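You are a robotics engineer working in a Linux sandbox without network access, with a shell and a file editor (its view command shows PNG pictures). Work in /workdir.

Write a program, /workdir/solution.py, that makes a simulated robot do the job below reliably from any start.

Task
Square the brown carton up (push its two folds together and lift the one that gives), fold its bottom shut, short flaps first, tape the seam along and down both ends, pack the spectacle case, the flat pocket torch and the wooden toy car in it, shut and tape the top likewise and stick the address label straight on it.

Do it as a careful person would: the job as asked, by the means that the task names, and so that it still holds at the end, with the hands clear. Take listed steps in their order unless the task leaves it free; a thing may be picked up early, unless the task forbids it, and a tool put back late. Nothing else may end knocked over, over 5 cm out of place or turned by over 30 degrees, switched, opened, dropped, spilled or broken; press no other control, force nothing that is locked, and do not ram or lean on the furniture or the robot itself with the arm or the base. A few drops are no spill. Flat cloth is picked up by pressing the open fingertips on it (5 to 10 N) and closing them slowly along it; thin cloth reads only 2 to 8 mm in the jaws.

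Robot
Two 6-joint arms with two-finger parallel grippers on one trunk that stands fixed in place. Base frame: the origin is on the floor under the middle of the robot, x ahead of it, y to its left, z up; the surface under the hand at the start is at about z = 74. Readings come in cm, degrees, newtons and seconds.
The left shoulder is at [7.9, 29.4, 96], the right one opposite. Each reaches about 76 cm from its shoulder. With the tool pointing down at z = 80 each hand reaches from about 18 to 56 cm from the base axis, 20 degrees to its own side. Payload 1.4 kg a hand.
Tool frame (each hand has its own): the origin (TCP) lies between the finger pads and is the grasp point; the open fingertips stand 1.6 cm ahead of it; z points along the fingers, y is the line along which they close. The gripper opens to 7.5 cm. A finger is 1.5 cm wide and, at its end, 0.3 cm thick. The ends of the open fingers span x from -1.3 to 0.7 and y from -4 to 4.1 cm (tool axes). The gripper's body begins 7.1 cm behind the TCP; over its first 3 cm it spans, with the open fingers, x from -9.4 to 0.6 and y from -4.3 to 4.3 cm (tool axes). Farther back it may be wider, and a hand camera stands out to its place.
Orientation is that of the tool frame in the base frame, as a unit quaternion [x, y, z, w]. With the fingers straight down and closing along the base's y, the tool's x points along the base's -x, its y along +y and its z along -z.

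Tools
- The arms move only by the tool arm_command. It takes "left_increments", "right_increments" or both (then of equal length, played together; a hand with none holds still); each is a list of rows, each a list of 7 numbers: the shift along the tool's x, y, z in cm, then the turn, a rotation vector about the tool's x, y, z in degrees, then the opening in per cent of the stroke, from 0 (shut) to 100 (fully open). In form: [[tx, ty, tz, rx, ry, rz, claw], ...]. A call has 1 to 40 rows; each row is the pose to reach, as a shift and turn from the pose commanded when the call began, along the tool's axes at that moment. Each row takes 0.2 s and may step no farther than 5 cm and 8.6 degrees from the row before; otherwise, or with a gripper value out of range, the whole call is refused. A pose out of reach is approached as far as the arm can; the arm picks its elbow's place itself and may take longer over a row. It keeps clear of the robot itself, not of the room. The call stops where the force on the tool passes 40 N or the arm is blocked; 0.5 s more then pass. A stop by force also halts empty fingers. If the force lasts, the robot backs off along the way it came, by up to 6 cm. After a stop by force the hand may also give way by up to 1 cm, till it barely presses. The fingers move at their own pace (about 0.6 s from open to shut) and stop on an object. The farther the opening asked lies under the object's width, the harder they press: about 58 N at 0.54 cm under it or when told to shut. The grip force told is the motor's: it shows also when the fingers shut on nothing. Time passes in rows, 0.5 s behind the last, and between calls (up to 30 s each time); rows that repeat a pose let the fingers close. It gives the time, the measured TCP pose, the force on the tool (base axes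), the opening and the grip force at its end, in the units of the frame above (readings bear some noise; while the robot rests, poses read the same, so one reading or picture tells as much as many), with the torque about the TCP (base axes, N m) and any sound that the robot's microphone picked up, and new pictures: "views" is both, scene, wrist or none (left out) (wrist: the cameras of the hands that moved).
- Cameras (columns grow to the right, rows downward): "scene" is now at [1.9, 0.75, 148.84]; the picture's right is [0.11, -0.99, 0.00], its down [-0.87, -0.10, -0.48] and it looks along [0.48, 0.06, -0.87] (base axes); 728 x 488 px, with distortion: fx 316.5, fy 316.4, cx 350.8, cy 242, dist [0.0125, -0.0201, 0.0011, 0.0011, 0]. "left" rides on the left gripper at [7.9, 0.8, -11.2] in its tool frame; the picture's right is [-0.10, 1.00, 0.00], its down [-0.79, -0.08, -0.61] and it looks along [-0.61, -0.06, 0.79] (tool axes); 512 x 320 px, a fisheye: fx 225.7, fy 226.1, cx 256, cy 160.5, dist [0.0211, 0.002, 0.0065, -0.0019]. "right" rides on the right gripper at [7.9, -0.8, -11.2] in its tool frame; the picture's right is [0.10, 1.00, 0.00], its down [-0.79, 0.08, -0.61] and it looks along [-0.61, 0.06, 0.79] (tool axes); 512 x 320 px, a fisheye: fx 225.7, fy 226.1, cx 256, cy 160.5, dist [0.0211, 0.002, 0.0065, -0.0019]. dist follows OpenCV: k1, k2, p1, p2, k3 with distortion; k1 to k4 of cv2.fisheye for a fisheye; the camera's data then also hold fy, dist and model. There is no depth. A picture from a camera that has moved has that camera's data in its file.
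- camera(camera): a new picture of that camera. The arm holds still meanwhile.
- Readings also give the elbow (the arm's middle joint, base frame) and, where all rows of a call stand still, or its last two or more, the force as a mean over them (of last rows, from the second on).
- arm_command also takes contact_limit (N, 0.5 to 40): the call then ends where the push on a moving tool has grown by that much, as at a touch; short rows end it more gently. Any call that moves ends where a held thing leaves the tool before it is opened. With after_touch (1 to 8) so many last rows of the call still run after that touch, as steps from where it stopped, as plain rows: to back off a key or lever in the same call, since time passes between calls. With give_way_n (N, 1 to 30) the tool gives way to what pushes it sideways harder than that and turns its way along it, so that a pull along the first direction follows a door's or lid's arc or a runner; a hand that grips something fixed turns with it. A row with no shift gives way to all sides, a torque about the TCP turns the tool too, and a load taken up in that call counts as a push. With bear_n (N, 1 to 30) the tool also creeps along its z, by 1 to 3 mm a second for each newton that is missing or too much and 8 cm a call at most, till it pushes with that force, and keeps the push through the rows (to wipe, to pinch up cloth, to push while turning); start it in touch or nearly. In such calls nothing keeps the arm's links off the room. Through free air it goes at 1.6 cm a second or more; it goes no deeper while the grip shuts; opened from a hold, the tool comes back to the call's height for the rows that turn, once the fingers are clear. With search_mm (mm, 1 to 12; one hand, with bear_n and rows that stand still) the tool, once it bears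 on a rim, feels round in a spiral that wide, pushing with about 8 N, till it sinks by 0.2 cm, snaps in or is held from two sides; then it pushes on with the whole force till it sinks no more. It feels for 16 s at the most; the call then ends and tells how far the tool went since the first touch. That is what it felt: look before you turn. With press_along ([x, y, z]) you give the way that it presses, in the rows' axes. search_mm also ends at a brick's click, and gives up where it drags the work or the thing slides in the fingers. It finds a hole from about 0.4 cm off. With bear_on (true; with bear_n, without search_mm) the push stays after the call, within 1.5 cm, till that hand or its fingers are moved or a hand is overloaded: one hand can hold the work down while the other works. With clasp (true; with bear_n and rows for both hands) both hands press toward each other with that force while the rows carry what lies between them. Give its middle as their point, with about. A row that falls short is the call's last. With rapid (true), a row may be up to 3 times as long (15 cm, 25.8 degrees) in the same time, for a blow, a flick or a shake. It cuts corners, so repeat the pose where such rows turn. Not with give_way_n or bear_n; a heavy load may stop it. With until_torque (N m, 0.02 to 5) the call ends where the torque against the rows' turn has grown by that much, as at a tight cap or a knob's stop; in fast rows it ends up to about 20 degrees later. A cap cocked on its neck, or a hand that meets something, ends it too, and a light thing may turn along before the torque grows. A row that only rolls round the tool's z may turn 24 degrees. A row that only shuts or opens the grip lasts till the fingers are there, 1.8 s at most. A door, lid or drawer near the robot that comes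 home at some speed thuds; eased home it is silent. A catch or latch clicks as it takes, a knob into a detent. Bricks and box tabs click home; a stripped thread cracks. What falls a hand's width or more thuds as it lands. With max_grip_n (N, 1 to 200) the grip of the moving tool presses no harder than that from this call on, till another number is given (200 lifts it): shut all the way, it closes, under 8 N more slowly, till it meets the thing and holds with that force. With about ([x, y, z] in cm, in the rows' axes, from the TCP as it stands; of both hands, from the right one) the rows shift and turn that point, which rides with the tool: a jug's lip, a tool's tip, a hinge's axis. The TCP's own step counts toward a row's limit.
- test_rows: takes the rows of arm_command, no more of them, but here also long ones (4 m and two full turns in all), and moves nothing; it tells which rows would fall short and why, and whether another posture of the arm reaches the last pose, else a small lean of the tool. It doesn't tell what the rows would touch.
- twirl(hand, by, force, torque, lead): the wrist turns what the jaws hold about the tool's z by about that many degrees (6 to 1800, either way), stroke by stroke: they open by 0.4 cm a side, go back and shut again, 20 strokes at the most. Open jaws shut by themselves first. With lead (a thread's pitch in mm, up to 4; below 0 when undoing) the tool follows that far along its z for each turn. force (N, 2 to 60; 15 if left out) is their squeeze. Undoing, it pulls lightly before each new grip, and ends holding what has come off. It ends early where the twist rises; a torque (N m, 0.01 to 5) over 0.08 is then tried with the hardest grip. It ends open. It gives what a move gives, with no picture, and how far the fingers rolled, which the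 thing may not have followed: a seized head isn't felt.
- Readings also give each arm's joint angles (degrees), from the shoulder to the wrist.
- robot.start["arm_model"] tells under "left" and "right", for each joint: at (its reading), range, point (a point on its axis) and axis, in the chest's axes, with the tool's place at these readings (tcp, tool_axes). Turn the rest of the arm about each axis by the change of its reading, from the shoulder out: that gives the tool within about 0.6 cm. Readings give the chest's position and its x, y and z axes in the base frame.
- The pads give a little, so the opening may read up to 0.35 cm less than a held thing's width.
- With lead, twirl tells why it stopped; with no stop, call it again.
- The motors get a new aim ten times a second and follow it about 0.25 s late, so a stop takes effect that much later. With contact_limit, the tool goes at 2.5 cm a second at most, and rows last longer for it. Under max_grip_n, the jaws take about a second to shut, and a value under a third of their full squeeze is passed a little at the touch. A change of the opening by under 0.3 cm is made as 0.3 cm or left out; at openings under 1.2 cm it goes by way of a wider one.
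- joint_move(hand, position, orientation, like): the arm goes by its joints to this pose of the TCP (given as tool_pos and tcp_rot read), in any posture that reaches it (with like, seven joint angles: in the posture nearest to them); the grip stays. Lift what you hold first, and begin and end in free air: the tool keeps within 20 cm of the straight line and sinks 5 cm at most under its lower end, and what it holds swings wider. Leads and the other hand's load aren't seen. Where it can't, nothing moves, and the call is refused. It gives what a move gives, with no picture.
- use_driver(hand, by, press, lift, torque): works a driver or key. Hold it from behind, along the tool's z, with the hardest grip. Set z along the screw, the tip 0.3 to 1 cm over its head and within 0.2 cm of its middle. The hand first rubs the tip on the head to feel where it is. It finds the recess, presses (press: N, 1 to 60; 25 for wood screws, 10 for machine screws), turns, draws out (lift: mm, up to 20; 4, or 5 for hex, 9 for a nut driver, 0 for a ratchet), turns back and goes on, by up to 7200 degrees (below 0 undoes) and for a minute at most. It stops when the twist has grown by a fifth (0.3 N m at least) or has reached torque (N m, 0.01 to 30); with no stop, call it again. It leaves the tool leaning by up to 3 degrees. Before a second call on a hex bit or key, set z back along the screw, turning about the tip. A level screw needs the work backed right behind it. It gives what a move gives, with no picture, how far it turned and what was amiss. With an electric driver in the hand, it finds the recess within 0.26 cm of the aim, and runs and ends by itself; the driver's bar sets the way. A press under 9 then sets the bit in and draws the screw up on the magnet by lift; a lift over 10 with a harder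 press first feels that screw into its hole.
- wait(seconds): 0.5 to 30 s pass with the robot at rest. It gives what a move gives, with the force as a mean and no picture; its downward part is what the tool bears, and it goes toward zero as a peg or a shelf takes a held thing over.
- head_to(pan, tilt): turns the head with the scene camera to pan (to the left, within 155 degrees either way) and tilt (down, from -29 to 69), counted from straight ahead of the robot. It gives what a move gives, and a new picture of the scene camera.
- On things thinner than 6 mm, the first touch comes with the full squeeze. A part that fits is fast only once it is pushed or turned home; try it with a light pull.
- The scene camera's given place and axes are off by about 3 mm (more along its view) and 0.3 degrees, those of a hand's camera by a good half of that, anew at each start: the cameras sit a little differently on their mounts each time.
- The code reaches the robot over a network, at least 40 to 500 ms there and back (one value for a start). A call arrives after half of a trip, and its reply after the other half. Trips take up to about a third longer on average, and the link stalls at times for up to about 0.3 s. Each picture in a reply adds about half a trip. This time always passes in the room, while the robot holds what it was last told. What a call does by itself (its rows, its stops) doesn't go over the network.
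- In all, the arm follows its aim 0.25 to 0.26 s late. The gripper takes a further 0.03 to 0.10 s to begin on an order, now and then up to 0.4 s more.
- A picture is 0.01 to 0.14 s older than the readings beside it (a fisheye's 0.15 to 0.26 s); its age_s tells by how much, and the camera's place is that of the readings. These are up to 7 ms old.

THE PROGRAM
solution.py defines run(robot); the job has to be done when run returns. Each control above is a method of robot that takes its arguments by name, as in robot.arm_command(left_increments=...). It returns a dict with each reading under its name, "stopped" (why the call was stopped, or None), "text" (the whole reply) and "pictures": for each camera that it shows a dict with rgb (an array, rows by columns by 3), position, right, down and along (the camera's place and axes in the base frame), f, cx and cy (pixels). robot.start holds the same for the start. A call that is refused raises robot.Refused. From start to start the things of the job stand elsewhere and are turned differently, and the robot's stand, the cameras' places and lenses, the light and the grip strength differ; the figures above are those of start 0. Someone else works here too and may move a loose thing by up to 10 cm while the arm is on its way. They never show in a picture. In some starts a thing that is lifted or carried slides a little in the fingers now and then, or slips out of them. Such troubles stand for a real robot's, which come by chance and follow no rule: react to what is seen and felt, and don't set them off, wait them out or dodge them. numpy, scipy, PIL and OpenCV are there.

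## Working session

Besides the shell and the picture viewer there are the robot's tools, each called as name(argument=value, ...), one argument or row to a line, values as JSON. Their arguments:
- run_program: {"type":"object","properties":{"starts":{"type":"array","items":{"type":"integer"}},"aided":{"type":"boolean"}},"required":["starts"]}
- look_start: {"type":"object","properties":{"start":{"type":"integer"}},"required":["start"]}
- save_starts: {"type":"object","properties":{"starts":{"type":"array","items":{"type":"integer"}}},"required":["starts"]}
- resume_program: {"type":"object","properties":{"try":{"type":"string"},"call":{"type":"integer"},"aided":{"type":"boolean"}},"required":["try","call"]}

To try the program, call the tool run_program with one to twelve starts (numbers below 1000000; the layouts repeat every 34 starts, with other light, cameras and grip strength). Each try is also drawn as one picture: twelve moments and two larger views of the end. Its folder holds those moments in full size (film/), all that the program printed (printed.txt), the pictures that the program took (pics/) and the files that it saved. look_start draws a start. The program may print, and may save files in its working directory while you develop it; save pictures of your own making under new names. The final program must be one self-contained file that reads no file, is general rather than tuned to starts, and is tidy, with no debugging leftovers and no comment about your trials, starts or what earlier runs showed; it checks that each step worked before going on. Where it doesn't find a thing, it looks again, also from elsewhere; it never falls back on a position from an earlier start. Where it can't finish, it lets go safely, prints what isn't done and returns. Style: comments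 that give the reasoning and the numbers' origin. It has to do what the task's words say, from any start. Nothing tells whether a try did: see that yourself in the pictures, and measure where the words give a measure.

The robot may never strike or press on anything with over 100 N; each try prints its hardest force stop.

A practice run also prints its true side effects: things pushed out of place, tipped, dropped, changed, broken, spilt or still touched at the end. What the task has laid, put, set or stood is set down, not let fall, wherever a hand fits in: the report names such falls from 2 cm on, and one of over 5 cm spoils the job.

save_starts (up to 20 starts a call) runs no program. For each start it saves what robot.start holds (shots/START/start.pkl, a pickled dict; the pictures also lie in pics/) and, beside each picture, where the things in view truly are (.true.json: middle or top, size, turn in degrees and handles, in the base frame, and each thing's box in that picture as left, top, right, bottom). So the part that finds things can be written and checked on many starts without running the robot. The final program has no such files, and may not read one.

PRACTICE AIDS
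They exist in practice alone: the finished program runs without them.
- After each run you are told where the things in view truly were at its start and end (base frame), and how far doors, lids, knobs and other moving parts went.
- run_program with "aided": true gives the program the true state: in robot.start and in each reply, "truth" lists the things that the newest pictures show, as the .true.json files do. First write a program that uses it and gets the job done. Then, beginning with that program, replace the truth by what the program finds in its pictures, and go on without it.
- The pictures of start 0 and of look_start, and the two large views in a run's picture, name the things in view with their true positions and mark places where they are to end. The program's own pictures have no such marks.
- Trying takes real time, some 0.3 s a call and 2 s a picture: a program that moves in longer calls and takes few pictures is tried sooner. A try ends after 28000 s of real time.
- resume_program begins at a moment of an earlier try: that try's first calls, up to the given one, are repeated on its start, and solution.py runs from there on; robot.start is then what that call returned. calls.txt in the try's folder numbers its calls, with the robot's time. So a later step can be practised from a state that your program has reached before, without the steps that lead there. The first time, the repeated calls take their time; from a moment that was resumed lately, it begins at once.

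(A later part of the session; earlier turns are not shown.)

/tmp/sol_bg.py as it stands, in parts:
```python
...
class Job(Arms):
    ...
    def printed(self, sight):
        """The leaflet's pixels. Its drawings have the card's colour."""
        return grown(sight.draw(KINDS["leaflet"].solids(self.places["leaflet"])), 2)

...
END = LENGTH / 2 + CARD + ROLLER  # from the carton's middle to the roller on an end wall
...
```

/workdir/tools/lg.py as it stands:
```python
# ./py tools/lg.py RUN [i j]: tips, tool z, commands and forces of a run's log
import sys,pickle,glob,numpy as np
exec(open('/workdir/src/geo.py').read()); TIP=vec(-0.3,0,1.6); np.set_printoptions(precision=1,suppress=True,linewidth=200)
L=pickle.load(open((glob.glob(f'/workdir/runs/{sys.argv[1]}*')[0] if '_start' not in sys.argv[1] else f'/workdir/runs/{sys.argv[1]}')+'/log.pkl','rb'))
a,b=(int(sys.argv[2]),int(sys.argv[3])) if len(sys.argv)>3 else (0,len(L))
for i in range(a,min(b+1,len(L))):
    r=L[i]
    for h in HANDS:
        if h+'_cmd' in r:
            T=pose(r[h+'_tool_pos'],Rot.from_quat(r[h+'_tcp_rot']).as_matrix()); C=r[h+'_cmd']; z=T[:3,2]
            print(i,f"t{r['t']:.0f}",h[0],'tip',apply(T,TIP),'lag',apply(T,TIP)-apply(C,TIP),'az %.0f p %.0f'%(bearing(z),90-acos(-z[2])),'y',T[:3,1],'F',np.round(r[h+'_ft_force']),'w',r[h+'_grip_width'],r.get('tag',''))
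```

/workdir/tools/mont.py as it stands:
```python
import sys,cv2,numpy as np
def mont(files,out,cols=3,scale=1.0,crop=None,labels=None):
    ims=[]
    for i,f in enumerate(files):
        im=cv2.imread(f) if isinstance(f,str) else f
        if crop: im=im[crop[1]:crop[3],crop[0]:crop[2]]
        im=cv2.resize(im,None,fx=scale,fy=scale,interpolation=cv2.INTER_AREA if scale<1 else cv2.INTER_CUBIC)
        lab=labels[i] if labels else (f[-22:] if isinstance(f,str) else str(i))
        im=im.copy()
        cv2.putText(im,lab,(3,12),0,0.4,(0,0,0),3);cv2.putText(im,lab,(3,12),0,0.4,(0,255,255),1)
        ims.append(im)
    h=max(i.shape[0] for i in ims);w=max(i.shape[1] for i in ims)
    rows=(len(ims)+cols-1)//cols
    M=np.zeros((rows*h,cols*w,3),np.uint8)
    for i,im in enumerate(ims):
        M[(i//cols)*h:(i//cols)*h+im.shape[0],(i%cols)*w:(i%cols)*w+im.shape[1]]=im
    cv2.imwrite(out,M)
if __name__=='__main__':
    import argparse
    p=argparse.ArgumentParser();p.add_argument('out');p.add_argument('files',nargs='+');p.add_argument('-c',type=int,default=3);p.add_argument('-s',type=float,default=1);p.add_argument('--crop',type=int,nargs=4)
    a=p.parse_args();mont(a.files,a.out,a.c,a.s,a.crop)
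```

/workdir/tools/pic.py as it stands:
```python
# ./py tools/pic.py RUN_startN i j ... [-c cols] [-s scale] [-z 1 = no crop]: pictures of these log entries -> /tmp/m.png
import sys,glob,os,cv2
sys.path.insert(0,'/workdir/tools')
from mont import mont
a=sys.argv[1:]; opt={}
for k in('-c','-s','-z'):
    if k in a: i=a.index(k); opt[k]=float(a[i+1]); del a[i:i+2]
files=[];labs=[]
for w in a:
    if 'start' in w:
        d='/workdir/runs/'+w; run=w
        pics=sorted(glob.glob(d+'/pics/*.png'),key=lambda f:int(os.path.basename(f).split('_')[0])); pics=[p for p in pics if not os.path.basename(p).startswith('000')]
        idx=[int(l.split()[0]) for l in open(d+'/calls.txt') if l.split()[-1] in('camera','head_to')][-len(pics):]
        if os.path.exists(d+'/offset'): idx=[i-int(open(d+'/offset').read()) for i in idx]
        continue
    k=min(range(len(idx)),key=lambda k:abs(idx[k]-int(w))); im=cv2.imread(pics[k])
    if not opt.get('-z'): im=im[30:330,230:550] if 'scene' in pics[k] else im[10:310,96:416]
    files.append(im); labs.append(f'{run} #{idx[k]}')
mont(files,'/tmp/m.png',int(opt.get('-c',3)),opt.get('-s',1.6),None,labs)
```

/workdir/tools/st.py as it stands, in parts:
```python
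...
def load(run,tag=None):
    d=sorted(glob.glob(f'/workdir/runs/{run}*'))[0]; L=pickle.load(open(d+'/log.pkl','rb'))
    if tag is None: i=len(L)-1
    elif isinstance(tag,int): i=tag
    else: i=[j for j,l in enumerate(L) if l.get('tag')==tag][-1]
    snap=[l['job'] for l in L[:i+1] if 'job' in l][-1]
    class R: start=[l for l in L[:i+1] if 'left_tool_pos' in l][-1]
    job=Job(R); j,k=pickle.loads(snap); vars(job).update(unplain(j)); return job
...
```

```bash
cd /workdir; cat > tools/brief <<'EOF'
#!/bin/bash
# brief log of a batch: troubles, retries and the end
cd /workdir; for s in $(ls -d runs/$1_start* | sort -V); do echo "-- $s"; grep -E "^Trouble|^   at #|^Not done|^The carton|taping:|   label|FAILED|not seen|^#|!!|   gape|   end |   wall .*False|  plan" $s/printed.txt | cut -c1-${W:-190} | awk '/   gape/{g=g" "$2;next} /   end /{e=e" "$2":"$3"/"$4"/"(index($0,"rip")>0);next} /   wall /{w=w" "$2;next} {print} END{print "   gapes"g" | ends"e" | wall misses"w}'; done
EOF
chmod +x tools/brief; tools/brief 080; cat /tmp/dry_all.txt | cut -c1-260 | tail -n +2
```

```text
-- runs/080_start1
  plan -0.3 hold the short flaps (8, 0, 3) r mate@3=-0.0
#340 t730 r [ 44.9 -25.8  78.4] e [0.7 0.  0.3] 2 F [-2. -0.  1.] w 5.17  the right forearm leant on something, up to 6 N
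#341 t731 r [ 45.4 -25.8  78.1] e [1.2 0.  0.3] 3 F [-1. -0.  2.] w 5.17  the right forearm leant on something, up to 7 N
#342 t732 r [ 45.8 -25.8  77.9] e [1.5 0.  0.4] 4 F [-0. -0.  2.] w 5.17  the right forearm leant on something, up to 8 N
#343 t733 r [ 45.9 -25.8  77.8] e [1.6 0.  0.6] 4 F [-1.  0.  3.] w 5.17  the right forearm leant on something, up to 10 N
#344 t734 r [ 46.  -25.8  77.7] e [1.8 0.  0.8] 4 F [-3. -0.  6.] w 5.17  the right forearm leant on something, up to 13 N
#345 t735 r [ 46.4 -25.8  77.5] e [2.2 0.1 0.6] 5 F [-1. -1.  3.] w 6.18  the right forearm leant on something, up to 14 N
#346 t736 r [ 45.5 -25.9  78.3] e [ -0.3  -3.4 -19.3] 9 F [-1. -0.  0.] w 6.18 stopped in row 3 (right hand): the arm was blocked (forearm on something outside); the com the right forearm le
Trouble: a move was stopped in row 3 (right hand): the arm was blocked (forearm on something outside); the commanded pose is now the measured one
   at #346  ['pack:2668', 'pack_good:2650']
  plan -0.9 reach into the carton (0,) r spectacle case@5=-0.9
  plan -1.9 hold the short flaps (8, 10, 3) r work7/ball36@3=-0.5
   label -1.6 0.3 -2.3 0.44 0.0 true yaw 0 tilt 7 z[84.4, 86.4]
   label -0.0 0.2 -0.1 0.6 0.0 true yaw 3 tilt 5 z[84.5, 86.3]
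   label 1.4 0.1 0.9 0.74 0.0 true yaw 1 tilt 0 z[84.5, 84.5]
The carton is packed, taped and labelled.
   gapes 0.08 0.08 | ends 269:4/0/1 615:4/0/1 | wall misses
-- runs/080_start4
  plan -0.0 stand the carton up (25, 6, -65, 6.2) l work6/ball23@8=0.7
   label 0.1 0.1 -2.2 0.56 0.02 true yaw -1 tilt 1 z[84.4, 86.0]
   label -0.3 0.2 -1.7 0.55 0.0 true yaw -1 tilt 0 z[84.4, 84.5]
The carton is packed, taped and labelled.
   gapes 0.11 0.12 | ends 248:4/0/1 574:4/0/1 | wall misses
-- runs/080_start10
#333 t702 r [ 44.8 -25.9  78.6] e [0.9 0.1 0.4] 2 F [0. 0. 1.] w 5.18  the right forearm leant on something, up to 6 N
#334 t702 r [ 45.1 -25.9  78.3] e [1.3 0.1 0.4] 3 F [-2.  0.  2.] w 5.18  the right forearm leant on something, up to 9 N
#335 t703 r [ 45.5 -25.9  78. ] e [1.7 0.1 0.5] 4 F [-2.  0.  2.] w 5.18  the right forearm leant on something, up to 11 N
#336 t704 r [ 45.7 -25.8  77.9] e [1.9 0.1 0.7] 5 F [0. 0. 4.] w 5.18  the right forearm leant on something, up to 14 N
#337 t705 r [ 45.8 -25.8  77.8] e [2.  0.2 0.9] 5 F [-3.  0.  6.] w 5.18  the right forearm leant on something, up to 16 N
#338 t706 r [ 46.  -25.8  77.8] e [2.2 0.2 0.8] 5 F [-3. -0.  4.] w 6.16  the right forearm leant on something, up to 16 N
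#339 t710 r [ 45.6 -22.5  97.3] e [ 0.   0.1 -0.2] 0 F [ 0.  0. -0.] w 6.19  the right forearm leant on something, up to 15 N
#408 t834 r [ 49.7 -22.7  77.1] e [0.5 0.2 0.6] 1 F [-2.  1.  1.] w 3.35  the right forearm leant on something, up to 7 N
#409 t835 r [ 49.8 -22.7  77. ] e [0.6 0.2 0.7] 1 F [-5.  1.  6.] w 3.35  the right forearm leant on something, up to 7 N
#410 t837 r [ 49.9 -22.7  77.2] e [0.7 0.3 1. ] 2 F [0. 0. 0.] w 4.75  the right forearm leant on something, up to 7 N
   label -0.6 0.4 -0.2 0.54 0.0 true yaw 0 tilt 1 z[84.5, 86.0]
   carton not seen
Trouble: lost sight of the carton
   at #647  ['stick_label:2817', 'see_again:1716']
   carton not seen
Trouble: lost sight of the carton
   at #653  ['take_stock:2870', 'see_again:1716']
   carton not seen
Trouble: lost sight of the carton
   at #659  ['take_stock:2870', 'see_again:1716']
Not done: stick the label on
   gapes 0.11 0.10 | ends 253:4/0/1 590:4/0/1 | wall misses
-- runs/080_start15
#236 t547 r [ 54.6 -37.2 114.1] e [ 1.4 -6.9 -2.6] 35 F [ 0.  0. -0.] w 0.0 stopped in row 40 (right hand): the held thing left the tool; the commanded pose is now th stopped in row 40 (righ
   taping: a move was stopped in row 40 (right hand): the held thing left the tool; the commanded pose is now the measured one
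Trouble: cannot find the tape gun
   at #246  ['tape_seam:2452', 'search:1131']
Trouble: cannot find the tape gun
   at #251  ['take_stock:2871', 'search:1131']
Trouble: cannot find the tape gun
   at #256  ['take_stock:2871', 'search:1131']
Trouble: cannot find the tape gun
   at #260  ['return_gun:1450', 'search:1131']
Trouble: cannot find the tape gun
   at #265  ['take_stock:2871', 'search:1131']
Trouble: cannot find the tape gun
   at #270  ['take_stock:2871', 'search:1131']
Not done: tape the bottom; turn the carton over; pack the goods; fold the top shut; tape the top; stick the label on; lay the tape gun back
   gapes 0.11 | ends | wall misses
-- runs/080_start16
  !! margin 297 left -2.6 [-38.  69. -76.  45. -23.   1.] off_flap
  plan -0.5 move the spectacle case () left [43.  0.]
  plan -0.5 hold the short flaps (8, 20, 2) r mate@1=0.1
  plan -0.2 hold the carton for the tape (7, 35, -90, -45) l mate@3=0.6
   label -0.6 -0.4 -0.4 0.53 0.0 true yaw 1 tilt 1 z[84.5, 85.9]
   label -0.7 -0.2 0.3 0.51 0.0 true yaw 2 tilt 0 z[84.5, 84.6]
The carton is packed, taped and labelled.
   gapes 0.12 0.10 | ends 251:4/0/1 601:4/0/1 | wall misses
-- runs/080_start17
  !! margin 288 left -1.3 [-32.  65. -72.  76. -46. -31.] tape_once
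  !! margin 296 left -1.1 [-28.  63. -70.  77. -45. -30.] park
   label 0.1 -0.1 -1.8 0.6 0.0 true yaw -1 tilt 2 z[84.5, 85.9]
   label 0.4 -0.3 -0.5 0.64 0.0 true yaw -1 tilt 0 z[84.5, 84.6]
The carton is packed, taped and labelled.
   gapes 0.11 0.14 | ends 285:4/0/1 345:4/0/1 660:4/0/1 | wall misses
-- runs/080_start18
#336 t768 r [ 46.3 -25.3  78.1] e [0.9 0.  0.2] 2 F [-2.  0.  1.] w 5.14  the right forearm leant on something, up to 6 N
#337 t768 r [ 46.5 -25.4  77.9] e [1.2 0.  0.3] 3 F [-1.  0.  2.] w 5.14  the right forearm leant on something, up to 7 N
#338 t769 r [ 46.6 -25.3  77.8] e [1.3 0.  0.5] 3 F [ 0. -0.  3.] w 5.14  the right forearm leant on something, up to 11 N
#339 t770 r [ 46.6 -25.3  77.7] e [1.3 0.1 0.7] 3 F [-2.  0.  6.] w 5.14  the right forearm leant on something, up to 12 N
#340 t772 r [ 46.9 -25.2  77.5] e [1.6 0.1 0.5] 4 F [-1. -0.  4.] w 6.14  the right forearm leant on something, up to 12 N
#341 t776 r [ 46.9 -21.9  97.3] e [ 0.1  0.  -0.2] 0 F [-2. -0. -1.] w 6.14  the right forearm leant on something, up to 9 N
  plan -0.3 hold the short flaps (8, 0, 3) r mate@1=-0.0
   label -0.6 -0.1 0.8 0.53 0.0 true yaw 0 tilt 2 z[84.5, 86.0]
   label -0.6 0.0 0.4 0.54 0.0 true yaw 0 tilt 0 z[84.5, 84.6]
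The carton is packed, taped and labelled.
   gapes 0.08 0.06 | ends 241:4/0/1 592:4/0/1 | wall misses
-- runs/080_start19
#55 t90 l [35.  -0.5 75.7] e [-2.5  6.3 -4.3] 21 F [-1. -0.  1.] w 0.0 stopped in row 1 (left hand): the arm was blocked; the commanded pose is now the measured  stopped in row 1 (left hand)
#55 t90 r [ 53.1 -35.8  76.3] e [ 4.2 -4.6 -5.9] 19 F [ 1. -0.  1.] w 0.0 stopped in row 1 (left hand): the arm was blocked; the commanded pose is now the measured  stopped in row 1 (left ha
#85 t132 l [35.3 -0.4 75.7] e [-3.3  9.9 -8.6] 34 F [0. 0. 2.] w 0.0 stopped in row 4 (left hand): the arm was blocked; the commanded pose is now the measured  stopped in row 4 (left hand): 
#85 t132 r [ 52.5 -36.2  76.4] e [ 5.6 -6.9 -4.4] 30 F [-0. -1.  2.] w 0.0 stopped in row 4 (left hand): the arm was blocked; the commanded pose is now the measured  stopped in row 4 (left h
#115 t175 l [35.4 -0.6 75.5] e [-3.   8.8 -9.9] 33 F [0. 0. 1.] w 0.0 stopped in row 4 (left hand): the arm was blocked; the commanded pose is now the measured  stopped in row 4 (left hand):
#115 t175 r [ 53.  -36.5  76.1] e [ 6.5 -7.4 -4.5] 34 F [-0. -1.  1.] w 0.0 stopped in row 4 (left hand): the arm was blocked; the commanded pose is now the measured  stopped in row 4 (left 
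#170 t265 l [36.1 -2.  75.6] e [-2.7  8.9 -9.6] 33 F [-0.  2.  1.] w 0.0 stopped in row 4 (left hand): the arm was blocked; the commanded pose is now the measured  stopped in row 4 (left han
#170 t265 r [ 53.6 -37.8  76.4] e [ 6.1 -7.4 -4.7] 33 F [ 1. -2.  1.] w 0.0 stopped in row 4 (left hand): the arm was blocked; the commanded pose is now the measured  stopped in row 4 (left 
#200 t308 l [36.  -2.9 75.6] e [-3.   8.5 -9.6] 33 F [-2.  4.  4.] w 0.0 stopped in row 4 (left hand): the arm was blocked; the commanded pose is now the measured  stopped in row 4 (left han
#200 t308 r [ 54.2 -38.3  76.4] e [ 6.6 -7.6 -4.5] 34 F [-0. -1.  2.] w 0.0 stopped in row 4 (left hand): the arm was blocked; the commanded pose is now the measured  stopped in row 4 (left 
  plan -0.4 reach the carton's folds ((28, 10, 0, 0), (20, 40, 0, 0)) l own@1=1.2 r tape gun@1=0.5
#229 t369 l [32.5 -6.9 76. ] e [-5.1  7.  -8. ] 27 F [1. 0. 1.] w 0.0 stopped in row 6 (left hand): the arm was blocked; the commanded pose is now the measured  stopped in row 6 (left hand):
#229 t369 r [ 53.5 -40.6  76.6] e [ 6.3 -6.7 -3.3] 28 F [-2. -0.  1.] w 0.0 stopped in row 6 (left hand): the arm was blocked; the commanded pose is now the measured  stopped in row 6 (left 
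Trouble: the carton did not open
   at #236  ['form_carton:2831', 'square_up:1711']
#286 t459 l [53.3 -6.  78.6] e [ 1.  -0.2 -3.7] 0 F [ 4. -3. -1.] w 0.0  right hand out of reach, approached as far as the arm can: row 3 (row 3: the arm would meet the robot's body; short b
#286 t459 r [ 30.7 -45.   77.8] e [ 1.3  0.1 -5.4] 1 F [ 0.  1. -1.] w 0.0  right hand out of reach, approached as far as the arm can: row 3 (row 3: the arm would meet the robot's body; shor
#534 t1013 l [ 29.  -29.4  90.9] e [-0.5 -0.2  0.4] 1 F [-1.  6.  1.] w 7.5  the left wrist leant on something, up to 6 N
#536 t1016 l [ 33.7 -25.   93.6] e [-0.5 -0.2 -0. ] 1 F [ 2. -3.  0.] w 7.5  the left wrist leant on something, up to 6 N
  !! margin 549 left -2.1 [-34.  71. -76.  38. -29.  -2.] off_flap
  !! margin 552 left -1.5 [-32.  69. -74.  39. -28.  -2.] park
#580 t1102 r [ 43.5 -26.8  78.4] e [ 0.7 -0.   0.5] 2 F [0. 1. 1.] w 5.17  the right forearm leant on something, up to 5 N
#581 t1103 r [ 43.9 -26.7  78.2] e [1.  0.  0.6] 3 F [-0.  0.  2.] w 5.17  the right forearm leant on something, up to 7 N
#582 t1104 r [ 44.3 -26.7  78. ] e [ 1.4 -0.   0.7] 4 F [-2.  0.  2.] w 5.17  the right forearm leant on something, up to 9 N
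#583 t1104 r [ 44.6 -26.7  77.8] e [ 1.8 -0.   0.8] 4 F [-3. -1.  4.] w 5.17  the right forearm leant on something, up to 13 N
#584 t1105 r [ 44.6 -26.8  77.7] e [ 1.8 -0.   1. ] 4 F [-2.  0.  6.] w 5.17  the right forearm leant on something, up to 19 N
#585 t1106 r [ 44.6 -26.8  77.6] e [ 1.8 -0.   1.2] 4 F [-5.  0.  9.] w 5.17  the right forearm leant on something, up to 20 N
#586 t1108 r [ 45.3 -26.8  77.4] e [ 2.4 -0.   0.9] 6 F [-2. -0.  4.] w 6.16  the right forearm leant on something, up to 21 N
#587 t1112 r [ 44.  -23.4  97.6] e [-0.1 -0.1  0.1] 0 F [3. 0. 1.] w 6.16  the right forearm leant on something, up to 17 N
#645 t1217 r [27.3  6.  81.1] e [-0.2 -0.1  0. ] 0 F [ 0.  0. -1.] w 2.04 stopped in row 3 (right hand): the held thing left the tool; the commanded pose is now the stopped in row 3 (right h
   carton not seen
Trouble: lost sight of the carton
   at #691  ['shut_end:2259', 'bend_short_flap:2033', 'grasp_flap:1745', 'arrive:1740', 'still_there:1722', 'see_again:1716']
   label -6.1 2.1 -0.8 0.0 0.0 true yaw 26 tilt 0 z[81.4, 81.6]
Trouble: the label does not show on the carton
   at #884  ['stick_label:2787', 'lay_label:2774']
   label -0.6 -0.2 -0.2 0.52 0.0 true yaw 0 tilt 4 z[84.5, 86.2]
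   label -0.8 -0.0 0.4 0.5 0.0 true yaw 0 tilt 0 z[84.5, 84.6]
The carton is packed, taped and labelled.
   gapes 0.13 0.17 | ends 509:4/0/1 857:4/0/1 | wall misses
move the flat pocket torch None -  => 5:-99.0 
FAILED Failed('found no way to move the flat pocket torch') 1358', 'take_good:1308', 'take:1233', 'plan:1354'] => 5 
reach the carton's folds l wooden toy car@1 r q3@6 => 6:-0.9 
stand the carton up l work11/ball23@2 => 6:-0.3 
move the wooden toy car  => 8:-1.6 
reach the carton's folds l own@0 r own@4 => 9:-0.4 
stand the carton up l work6/ball23@11 => 9:-1.0 
take a long flap by its end l work3/ball8@3 => 9:-0.1 12:-0.1 25:-0.1 
reach the carton's folds l own@0 r own@5 => 12:-1.1 
stand the carton up l own@0 => 12:-1.5 
hold the short flaps r work10/ball38@3 => 12:-0.1 
take a long flap by its end l own@5 => 12:-2.1 
hold the short flaps r work7/ball38@3 => 12:-0.1 
reach the carton's folds l label@7 r q3@0 => 22:-0.7 
stand the carton up l work6/ball23@8 => 22:-1.0 
reach the label l work1/ball25@0 => 22:-13.7 
FAILED Failed('found no way to reach the label') _label:2787', 'lay_label:2759', 'take_label:2736'] => 22 
slide the carton l label@5 r reach@0 => 25:-1.5 
reach the carton's folds l own@1 r own@5 => 31:-0.5 
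move the flat pocket torch  => 32:-1.9 
stand the carton up l work6/ball23@9 => 33:-1.0 
```

View /workdir/runs/080_start1/film.png

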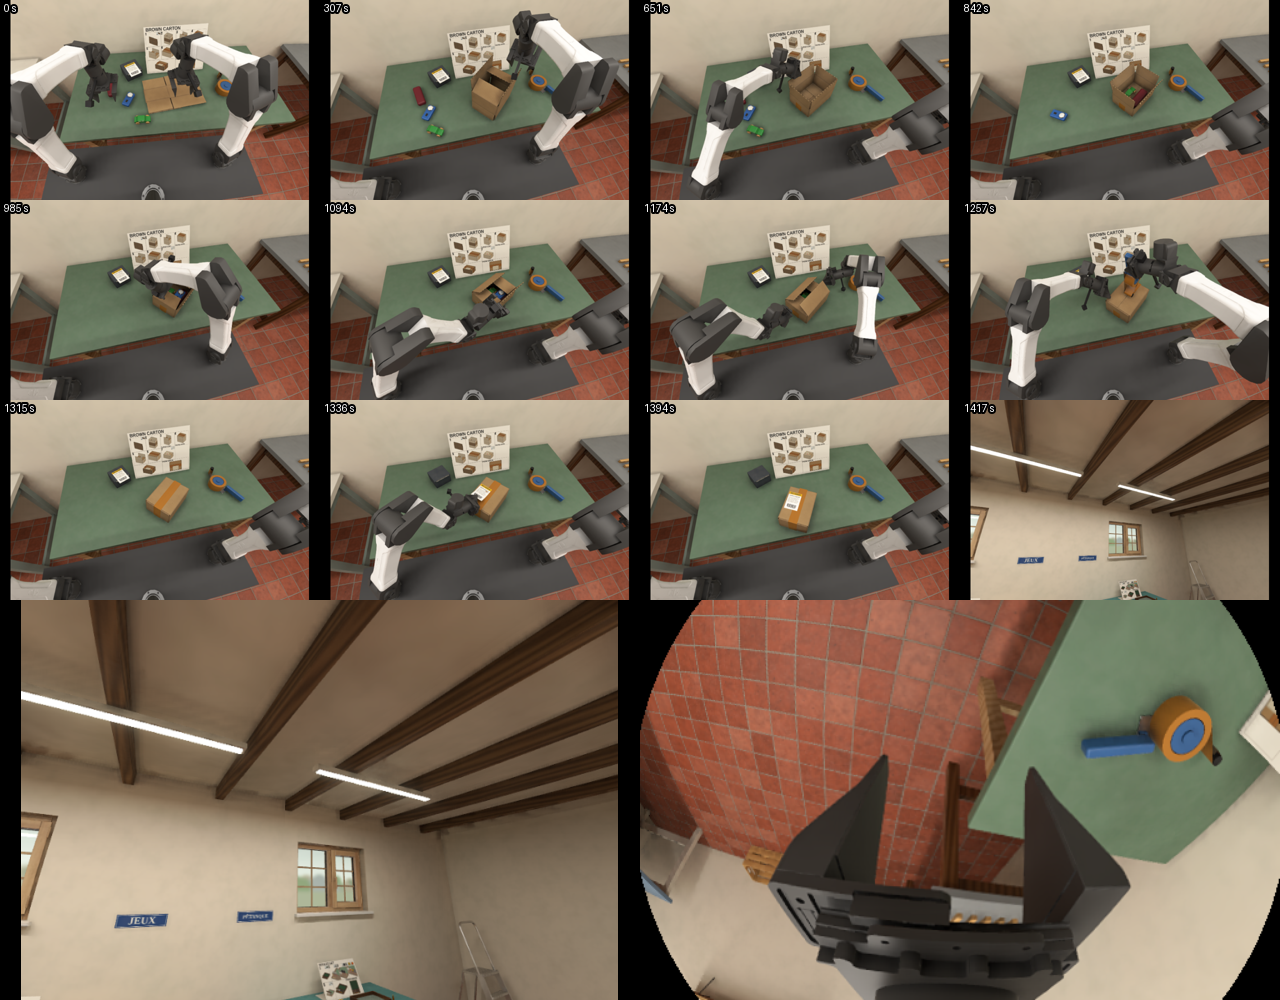

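```bash
cd /workdir && ./py tools/lg.py 080_start15 226 246 | cut -c1-200; ./py tools/pic.py 080_start15 235 242 244 -c 3 -s 0.7
```

```text
226 t523 r tip [ 39.  -71.5  74.9] lag [-0.1 -0.  -0. ] az 9 p 70 y [ 0.2 -1.   0. ] F [-0.  1.  1.] w 2.18 
227 t524 r tip [ 38.1 -71.4  79.2] lag [-1.   0.1 -1.2] az 11 p 73 y [ 0.2 -1.  -0. ] F [ 0.  0. -5.] w 2.18 
228 t527 l tip [ 38.2 -14.7 100.2] lag [-0.2  0.   0.2] az -48 p 35 y [0.7 0.7 0. ] F [-2.  2. -2.] w 7.48 
230 t529 l tip [ 38.5 -14.8  99.9] lag [-0.2 -0.   0.1] az -48 p 35 y [ 0.7  0.7 -0. ] F [-2.  2. -0.] w 7.48 
231 t533 l tip [ 38.6 -15.   91.9] lag [ 3.  -4.4  5.6] az -48 p 35 y [ 0.7  0.7 -0. ] F [ 0.  1. 16.] w 7.48 
232 t535 l tip [ 38.6 -15.   92. ] lag [ 2.6 -3.8  5. ] az -48 p 34 y [ 0.7  0.7 -0. ] F [ 0.  0. 13.] w 3.48 
236 t547 r tip [ 56.1 -36.5 113.8] lag [ 1.7 -7.4 -2.7] az 28 p 21 y [-0.3  0.9  0.4] F [ 0.  0. -0.] w 0.0 
237 t549 r tip [ 56.1 -36.5 113.8] lag [0. 0. 0.] az 28 p 21 y [-0.3  0.9  0.4] F [ 0. -0.  0.] w 7.46 
238 t550 r tip [ 56.1 -36.5 115.9] lag [0.  0.1 0.1] az 28 p 20 y [-0.3  0.9  0.4] F [-0. -0.  0.] w 7.46 
239 t552 l tip [ 40.2 -17.1 103.8] lag [ 1.1 -1.3  5.5] az -49 p 18 y [ 0.7  0.7 -0.1] F [ 1. -1.  0.] w 3.48 
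240 t559 l tip [10.4 51.7 90.2] lag [  1.   -2.7 -12.2] az -9 p 81 y [-1.   0.1 -0.2] F [1. 0. 0.] w 3.48 
241 t561 l tip [  9.2  54.4 102.3] lag [-0.2  0.  -0.1] az 81 p 80 y [-1.   0.2  0. ] F [-1. -0. -1.] w 3.48 
242 t565 r tip [  9.6 -54.6 102.3] lag [ 0.2 -0.2 -0. ] az -80 p 80 y [1.  0.1 0. ] F [ 1. -2.  0.] w 7.46 
```

View /tmp/m.png

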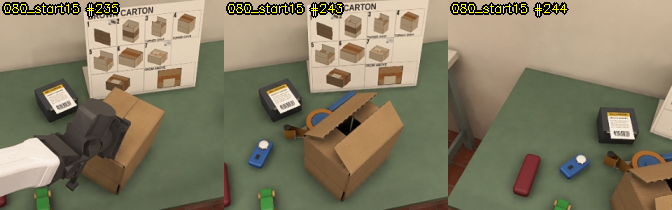

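```bash
cd /workdir && ./py - <<'EOF'
import pickle,glob
L=pickle.load(open('runs/080_start15/log.pkl','rb'))
print(L[236]['text'][:1500])
for i in (243,244,245,246):
    print(i,[ (t['name'],t['centre'],t.get('yaw'),t.get('tilt')) for t in L[i].get('truth') or [] if 'gun' in t['name'] or t['name']=='brown carton'])
# all slips so far
for f in sorted(glob.glob('runs/0[678]*_start*/log.pkl')):
    try: L=pickle.load(open(f,'rb'))
    except Exception: continue
    for i,r in enumerate(L):
        if 'left the tool' in str(r.get('stopped')) and i>0:
            h='right' if 'right hand' in r['stopped'] else 'left'
            prev=[x for x in L[:i] if h+'_grip_width' in x]
            if prev and prev[-1][h+'_finger_force']>10: print(f.split('/')[1],i,round(r['t']),r['stopped'][11:36],'z',r[h+'_tool_pos'],'w before',prev[-1][h+'_grip_width'])
EOF
ls runs/080_start15/film; sed -n 234,240p runs/080_start15/calls.txt | cut -c1-200
```

```text
t: 547.1
left_tool_pos: [38.14, -14.68, 93.87]
left_tcp_rot: [0.342, 0.801, -0.211, 0.443]
left_ft_force: [-1.0, 0.5, 3.2]
left_wrist_torque: [-0.03, -0.07, 0.01]
left_grip_width: 3.48
left_finger_force: 0.2
left_joint angles: [55.6, 25.9, 0.0, 100.4, -4.9, 95.9, 6.0]
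left_elbow: [13.6, 18.79, 119.8]
right_tool_pos: [54.65, -37.15, 114.13]
right_tcp_rot: [-0.004, 0.822, 0.263, 0.505]
right_ft_force: [0.4, 0.0, -0.2]
right_wrist_torque: [0.02, 0.01, -0.04]
right_grip_width: 0.0
right_finger_force: 37.8
right_joint angles: [-22.8, 16.1, 0.0, 73.8, 30.6, 43.6, 4.1]
right_elbow: [14.59, -33.6, 121.41]
right joints allow a turn about the tool's z of: [110.0, -120.0]
chest position: [0.01, -0.01, 95.99]
chest axes: [[1.0, 0.0, 0.0], [0.0, 1.0, 0.0], [0.0, 0.0, 1.0]]
head pan, tilt: [-12.0, 58.0]
stopped in row 40 (right hand): the held thing left the tool; the commanded pose is now the measured one
243 [('brown carton', [33.5, -25.6, 87.1], -58.0, 90)]
244 [('brown carton', [33.5, -25.6, 87.1], -58.0, 90)]
245 [('brown carton', [33.5, -25.6, 87.1], -58.0, 90)]
246 [('brown carton', [33.5, -25.6, 87.1], -58.0, 90)]
065_start3 6 492 row 3 (right hand): the h z [31.9, 6.74, 81.33] w before 3.37
069_start1 56 112 row 2 (left hand): the he z [45.96, 10.93, 79.73] w before 5.04
069_start8 48 115 row 3 (left hand): the he z [35.72, 4.12, 81.07] w before 5.04
070_start0 275 447 row 3 (left hand): the he z [32.17, 25.74, 80.95] w before 5.21
070_start7 21 51 row 4 (right hand): the h z [49.84, -61.37, 81.57] w before 2.18
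071_start8 10 25 row 6 (right hand): the h z [41.73, 5.83, 81.41] w before 4.98
072_start1 161 349 row 7 (left hand): the he z [48.13, -11.33, 97.49] w before 0.24
072_start9 122 301 row 15 (left hand): the h z [39.04, -16.47, 93.89] w before 0.65
075_start17 9 27 row 3 (left hand): the he z [30.79, 5.25, 81.13] w before 3.36
075_start17 302 673 row 8 (left hand): the he z [45.15, -16.11, 96.42] w before 3.71
076_start3 297 689 row 2 (left hand): the he z [54.17, 9.23, 79.34] w before 5.08
077_start3 190 419 row 4 (right hand): the h z [46.96, -63.1, 85.33] w before 2.18
077_start7 78 178 row 3 (left hand): the he z [41.39, 5.58, 81.05] w before 4.96
079_start2 252 526 row 10 (left hand): the h z [38.53, -11.98, 99.21] w before 6.35
079_start3 199 426 row 4 (right hand): the h z [44.42, -65.62, 81.79] w before 2.18
079_start3 358 754 row 3 (right hand): the h z [31.7, 6.72, 81.21] w before 3.37
080_start15 236 547 row 40 (right hand): the  z [54.65, -37.15, 114.13] w before 2.18
080_start19 645 1217 row 3 (right hand): the h z [27.26, 6.01, 81.06] w before 3.35
00_0s.png
01_75s.png
02_254s.png
03_352s.png
04_448s.png
05_571s.png
06_578s.png
07_589s.png
08_597s.png
09_604s.png
10_615s.png
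11_619s.png
234 536.1 s camera
235 536.7 s camera
236 547.1 s arm_command
237 549.0 s arm_command
238 550.0 s arm_command
239 551.9 s arm_command
240 558.8 s arm_command
```

```bash
cd /workdir && sed -n 1,93p src/model.py; cat tools/st.py
```

```text
# ---------------------------------------------------------------- shapes
TABLE = 74.0
TIP = vec(-0.3, 0, 1.6)  # middle of the finger ends in the tool frame


class Block:
    """A box in the room: the pose of its middle and its half sizes."""

    def __init__(self, T, size):
        self.T, self.half = T, np.asarray(size, float) / 2

    def distance(self, pts):
        d = np.abs((pts - self.T[:3, 3]) @ self.T[:3, :3]) - self.half
        return np.linalg.norm(np.maximum(d, 0), axis=-1) + np.minimum(d.max(-1), 0)

    def balls(self, radius=1.5):
        """Balls that roughly fill the block."""
        radius = min(radius, *self.half)
        rows = [np.linspace(radius - h, h - radius, int(np.ceil(h / 2))) if h > 2 else [0] for h in self.half]
        middles = apply(self.T, list(itertools.product(*rows)))
        return np.column_stack([middles, np.full(len(middles), radius)])


def filled(blocks):
    return np.vstack([block.balls() for block in blocks])


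# The stand with the plate that carries the arms, and the mast of the head. They are measured in the scene picture;
# the robot keeps another 1.8 cm round the stand.
TRUNK = [Block(pose([4.3, 0, 71.3]), (24, 86, 40)), Block(pose([-3, 0, 120]), (8, 8, 62))]

# Balls (x, y, z, radius) that cover a finger, with y counted from its pad, and the rest of a hand.
FINGER = np.array([[0.3, 0.15, 1.35, 0.25], [-1, 0.15, 1.35, 0.25], [0.1, 0.5, -1.5, 0.5], [-3.1, 0.5, -1.5, 0.5],
                   [-1.5, 0.5, -1.5, 0.5], *([x, 0.7, -3.1, 0.7] for x in (-0.1, -1.9, -3.7, -5.5)),
                   *([x, 1.0, -4.8, 1.0] for x in (-0.3, -2.3, -4.4, -6.4)), [-8.4, 1.0, -5.2, 1.0]])
FINGER_ENDS = [i + first for first in (0, len(FINGER)) for i in range(3)]
PALM = np.array([[x, y, -8.3, 1.4] for x in (-0.6, -4.4, -8.2) for y in (-3.1, 0, 3.1)]
                + [[-4.4, 0, -12.5, 3.6], [-4.4, 0, -16.6, 4.0], [3, 0, -11.8, 1.0], [8.2, 0, -11.8, 2.4]])


def balls(hand, q, opening=0.0):
    """Balls that cover the hand and the arm, in the base frame."""
    T, joints = chain(hand, q)
    finger = FINGER + vec(0, opening / 2, 0, 0)
    local = np.vstack([finger, finger * vec(1, -1, 1, 1), PALM])
    shoulder, elbow, wrist = joints[:3]
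    motor = joints[3] + 7 * rot(Z, q[0]) @ rot(Y, sum(q[1:4])) @ Z
    arm = [[*motor, 3.3], [*wrist, 4.5], [*elbow, 5.5]] + [[*(elbow + (wrist - elbow) * t), 4.5] for t in (0.25, 0.5, 0.75)]
    arm += [[*(shoulder + (elbow - shoulder) * t), 4.0] for t in (0.5, 0.75)]
    return np.vstack([np.column_stack([apply(T, local[:, :3]), local[:, 3]]), arm])


def room(b, blocks):
    """Least distance between balls and blocks."""
    return min([(k.distance(b[:, :3]) - b[:, 3]).min() for k in blocks], default=99.0)


def apart(a, b):
    """Least distance between two sets of balls."""
    return (np.linalg.norm(a[:, None, :3] - b[None, :, :3], axis=-1) - a[:, None, 3] - b[None, :, 3]).min()


def between(a, b):
    """Room between two arms, less what the robot itself keeps: 1.5 cm, and 4.8 round an elbow and a square forearm.

    The last 49 balls are the arm's own; any before them cover what it holds, of which the robot knows nothing.
    """
    kept = np.full((len(a), len(b)), 1.5)
    kept[-6:-2, -49:] = kept[-49:, -6:-2] = 4.8
    return (np.linalg.norm(a[:, None, :3] - b[None, :, :3], axis=-1) - a[:, None, 3] - b[None, :, 3] - kept).min()


def own_room(hand, b):
    """Distance of the hand and forearm from the trunk, and of the hand from the arm's own shoulder and upper arm."""
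    own = np.vstack([b[-2:], [[*BASE[hand], 6.0]]])
    return min(room(b[:-2], TRUNK), apart(b[:-6], own))


# The carton's inner sizes, the length of its flaps and the card's thickness. The creases of the
# short flaps lie one card lower than those of the long ones, which are to lie on top.
LENGTH, WIDTH, HEIGHT, FLAP, CARD = 22.0, 16.0, 10.1, 8.0, 0.35


class Carton:
    """The carton: x runs along the seam and z toward the end that is worked on.

    Its sides are counted round z from +x on, so that 0 and 2 are the short ones. The flaps' angles
    are 0 when open and 90 when shut; None stands for an end that is taped or of no interest.
    """

    def __init__(self, T, shear=90, upper=(0, 0, 0, 0), lower=(0, 0, 0, 0)):
# exec(open('tools/st.py').read()); job=load('063','lay_gun_down')
import pickle,glob
exec(open('/workdir/solution.py').read().split("RESUME='")[0].split("RESUME=b")[0])
def load(run,tag=None):
    d=sorted(glob.glob(f'/workdir/runs/{run}*'))[0]; L=pickle.load(open(d+'/log.pkl','rb'))
    if tag is None: i=len(L)-1
    elif isinstance(tag,int): i=tag
    else: i=[j for j,l in enumerate(L) if l.get('tag')==tag][-1]
    snap=[l['job'] for l in L[:i+1] if 'job' in l][-1]
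    class R: start=[l for l in L[:i+1] if 'left_tool_pos' in l][-1]
    job=Job(R); j,k=pickle.loads(snap); vars(job).update(unplain(j)); return job
def sight_at(run,i,cam='scene'):
    import json
    d=sorted(glob.glob(f'/workdir/runs/{run}*'))[0]; pics=[p for p in sorted(glob.glob(d+'/pics/*.png'),key=lambda f:int(os.path.basename(f).split('_')[0])) if not os.path.basename(p).startswith('000')]
    idx=[int(l.split()[0]) for l in open(d+'/calls.txt') if l.split()[-1] in('camera','head_to')][-len(pics):]
    p=min((abs(k-i),p) for k,p in zip(idx,pics) if cam in os.path.basename(p))[1]
    j=json.load(open(p[:-4]+'.json')); j['rgb']=cv2.imread(p)[...,::-1].copy(); c=table_colour(j['rgb'])
    return Sight(j,c if c is not None else load(run,i).colours['scene'],None if cam=='scene' else load(run,i).at(cam)[:3,3])
```

```bash
cd /workdir && ./py tools/lg.py 080_start1 332 350 | cut -c1-200; ./py tools/lg.py 080_start4 305 322 | cut -c1-200; grep -n "pack_good\|spread_long" runs/080_start{1,4,10,16,17,18,19}/printed.txt | cut -c6-80 | awk '{printf "%s ; ", $0} END{print ""}' | sed 's/printed.txt//g'
```

```text
332 t715 r tip [33.9  0.9 79.4] lag [ 0.1 -0.2 -0. ] az -163 p 90 y [ 0.1  1.  -0. ] F [2. 2. 0.] w 7.48 
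333 t716 r tip [33.8  1.2 75.2] lag [ 0.  -0.1  0.1] az -137 p 90 y [ 0.1  1.  -0. ] F [0. 0. 1.] w 7.48 
334 t718 r tip [33.8  1.2 75.1] lag [-0.  -0.1 -0. ] az -137 p 90 y [ 0.1  1.  -0. ] F [-1. -1.  1.] w 5.17 
335 t720 r tip [33.8  1.2 79.3] lag [ 0.  -0.1 -0.3] az -137 p 90 y [ 0.1  1.  -0. ] F [-0.  0. -1.] w 5.17 
336 t724 r tip [ 46.1 -22.7  95.8] lag [ 0.  -0.  -0.2] az 34 p 84 y [0.8 0.6 0.1] F [ 4. -0. -0.] w 5.17 
338 t725 r tip [ 46.2 -22.7  96. ] lag [ 0.1 -0.  -0.1] az 34 p 84 y [0.8 0.6 0.1] F [ 0. -1. -2.] w 5.17 
339 t727 r tip [ 46.  -22.8  84.2] lag [-0.1 -0.1  0.1] az 51 p 89 y [0.8 0.6 0. ] F [ 0.  1. -0.] w 5.17 
340 t730 r tip [ 45.  -26.2  76.8] lag [0.8 0.  0.3] az -129 p 86 y [ 0.8  0.6 -0.1] F [-2. -0.  1.] w 5.17 
341 t731 r tip [ 45.5 -26.1  76.5] lag [1.3 0.  0.3] az -116 p 87 y [ 0.8  0.6 -0. ] F [-1. -0.  2.] w 5.17 
342 t732 r tip [ 45.9 -26.2  76.3] lag [1.6 0.  0.4] az -102 p 87 y [ 0.8  0.6 -0. ] F [-0. -0.  2.] w 5.17 
343 t733 r tip [ 46.  -26.2  76.2] lag [1.8 0.  0.6] az -97 p 87 y [ 0.8  0.6 -0. ] F [-1.  0.  3.] w 5.17 
344 t734 r tip [ 46.1 -26.1  76.1] lag [1.9 0.  0.8] az -91 p 87 y [ 0.8  0.6 -0. ] F [-3. -0.  6.] w 5.17 
345 t735 r tip [ 46.6 -26.1  75.9] lag [2.3 0.1 0.6] az -75 p 87 y [ 0.8  0.6 -0. ] F [-1. -1.  3.] w 6.18 
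346 t736 r tip [ 45.6 -26.2  76.7] lag [ -0.5  -3.5 -19.3] az -116 p 87 y [ 0.8  0.6 -0. ] F [-1. -0.  0.] w 6.18 
347 t738 r tip [ 45.6 -26.   83.4] lag [-0.2 -0.  -0.2] az -120 p 87 y [ 0.8  0.6 -0.1] F [-2. -0. -1.] w 6.18 
348 t740 r tip [ 45.7 -25.8  90.1] lag [-0.1 -0.1 -0.3] az -124 p 87 y [ 0.8  0.6 -0.1] F [ 0. -0. -2.] w 6.18 
349 t742 r tip [ 42.8 -25.9  95.3] lag [-0.  -0.1 -0.3] az -131 p 86 y [ 0.8  0.6 -0.1] F [-0.  1. -1.] w 6.18 
350 t745 r tip [  9.4 -54.5 102.6] lag [ 0.  -0.1  0.2] az -85 p 80 y [ 1.   0.1 -0. ] F [-0. -2.  2.] w 6.18 
305 t739 r tip [  9.4 -54.2 102.3] lag [ 0.   0.1 -0.1] az -84 p 80 y [ 1.   0.1 -0. ] F [ 1.  3. -2.] w 3.47 
306 t743 l tip [50.8 25.7 79.7] lag [-0.2 -0.1  0.1] az -69 p 90 y [ 0.2  1.  -0. ] F [-3.  0. -1.] w 7.45 
308 t745 l tip [51.5 25.8 79.6] lag [ 0.  -0.2  0.1] az 9 p 90 y [0.2 1.  0. ] F [-4.  0.  1.] w 7.45 
309 t747 l tip [51.2 26.  75.1] lag [-0.2 -0.   0.1] az 175 p 90 y [ 0.2  1.  -0. ] F [-0. -0.  1.] w 7.45 
310 t749 l tip [51.3 26.1 74.9] lag [-0.1  0.  -0. ] az 175 p 90 y [ 0.2  1.  -0. ] F [1. 0. 0.] w 5.15 
311 t750 l tip [51.1 26.  79.3] lag [-0.2  0.  -0.2] az 175 p 89 y [ 0.2  1.  -0. ] F [-1. -0. -2.] w 5.15 
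312 t753 l tip [31.1 15.  79.5] lag [-0.2 -0.  -0.1] az 153 p 89 y [0. 1. 0.] F [ 2. -1. -1.] w 5.15 
314 t755 l tip [31.1 15.  79.5] lag [-0.2 -0.  -0.1] az 153 p 89 y [0. 1. 0.] F [ 2.  0. -1.] w 5.15 
315 t756 l tip [31.2 14.9 76.4] lag [-0.1 -0.1  0.1] az 180 p 90 y [0. 1. 0.] F [-0. -0.  0.] w 5.15 
316 t758 l tip [31.4 15.  75. ] lag [-0.1 -0.1  0.1] az -180 p 90 y [-0.  1.  0.] F [ 0. -0.  2.] w 5.15 
317 t760 l tip [31.4 15.  74.9] lag [-0.1 -0.1 -0. ] az -135 p 90 y [-0.  1. -0.] F [ 0.  0. -0.] w 7.45 
318 t761 l tip [31.3 15.2 80.3] lag [-0.1  0.1 -0.1] az -180 p 90 y [-0.  1.  0.] F [-0.  0. -1.] w 7.45 
319 t766 l tip [  9.5  54.2 102.2] lag [ 0.1 -0.1 -0.1] az 83 p 80 y [-1.   0.1  0. ] F [ 1.  0. -1.] w 7.45 
321 t775 r tip [30.3 15.8 79.7] lag [-0.1  0.3  0.1] az 161 p 90 y [-0. -1. -0.] F [-2. -4.  0.] w 7.45 
080_start1/:70:== spread_long_flaps #313 t678 cpu31 ; 080_start1/:82:   at #346  ['pack:2668', 'pack_good:2650'] ; 080_start1/:88:== pack_good wooden toy car #385 t811 cpu35 ; 080_start1/:90:== pack_good spectacle case #401 t842 cpu36 ; 080_start1/:93:== pack_good flat pocket torch #436 t906 cpu37 ; 080_start4/:78:== spread_long_flaps #304 t734 cpu28 ; 080_start4/:82:== pack_good spectacle case #342 t815 cpu31 ; 080_start4/:84:== pack_good flat pocket torch #362 t858 cpu31 ; 080_start4/:86:== pack_good wooden toy car #381 t898 cpu32 ; 080_start10/:75:== spread_long_flaps #306 t648 cpu32 ; 080_start10/:86:== pack_good spectacle case #340 t710 cpu34 ; 080_start10/:89:== pack_good flat pocket torch #376 t774 cpu36 ; 080_start10/:95:== pack_good wooden toy car #412 t841 cpu38 ; 080_start16/:77:== spread_long_flaps #316 t730 cpu35 ; 080_start16/:82:== pack_good spectacle case #351 t800 cpu38 ; 080_start16/:85:== pack_good wooden toy car #386 t871 cpu40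 ; 080_start16/:88:== pack_good flat pocket torch #425 t949 cpu42 ; 080_start17/:87:== spread_long_flaps #389 t862 cpu40 ; 080_start17/:91:== pack_good spectacle case #422 t932 cpu42 ; 080_start17/:94:== pack_good flat pocket torch #456 t996 cpu44 ; 080_start17/:96:== pack_good wooden toy car #473 t1028 cpu45 ; 080_start18/:77:== spread_long_flaps #306 t703 cpu34 ; 080_start18/:87:== pack_good spectacle case #342 t776 cpu36 ; 080_start18/:90:== pack_good flat pocket torch #377 t847 cpu38 ; 080_start18/:93:== pack_good wooden toy car #411 t917 cpu40 ; 080_start19/:102:== spread_long_flaps #553 t1051 cpu88 ; 080_start19/:114:== pack_good spectacle case #588 t1112 cpu90 ; 080_start19/:117:== pack_good flat pocket torch #623 t1171 cpu92 ; 080_start19/:121:== pack_good wooden toy car #668 t1261 cpu94 ; 
```

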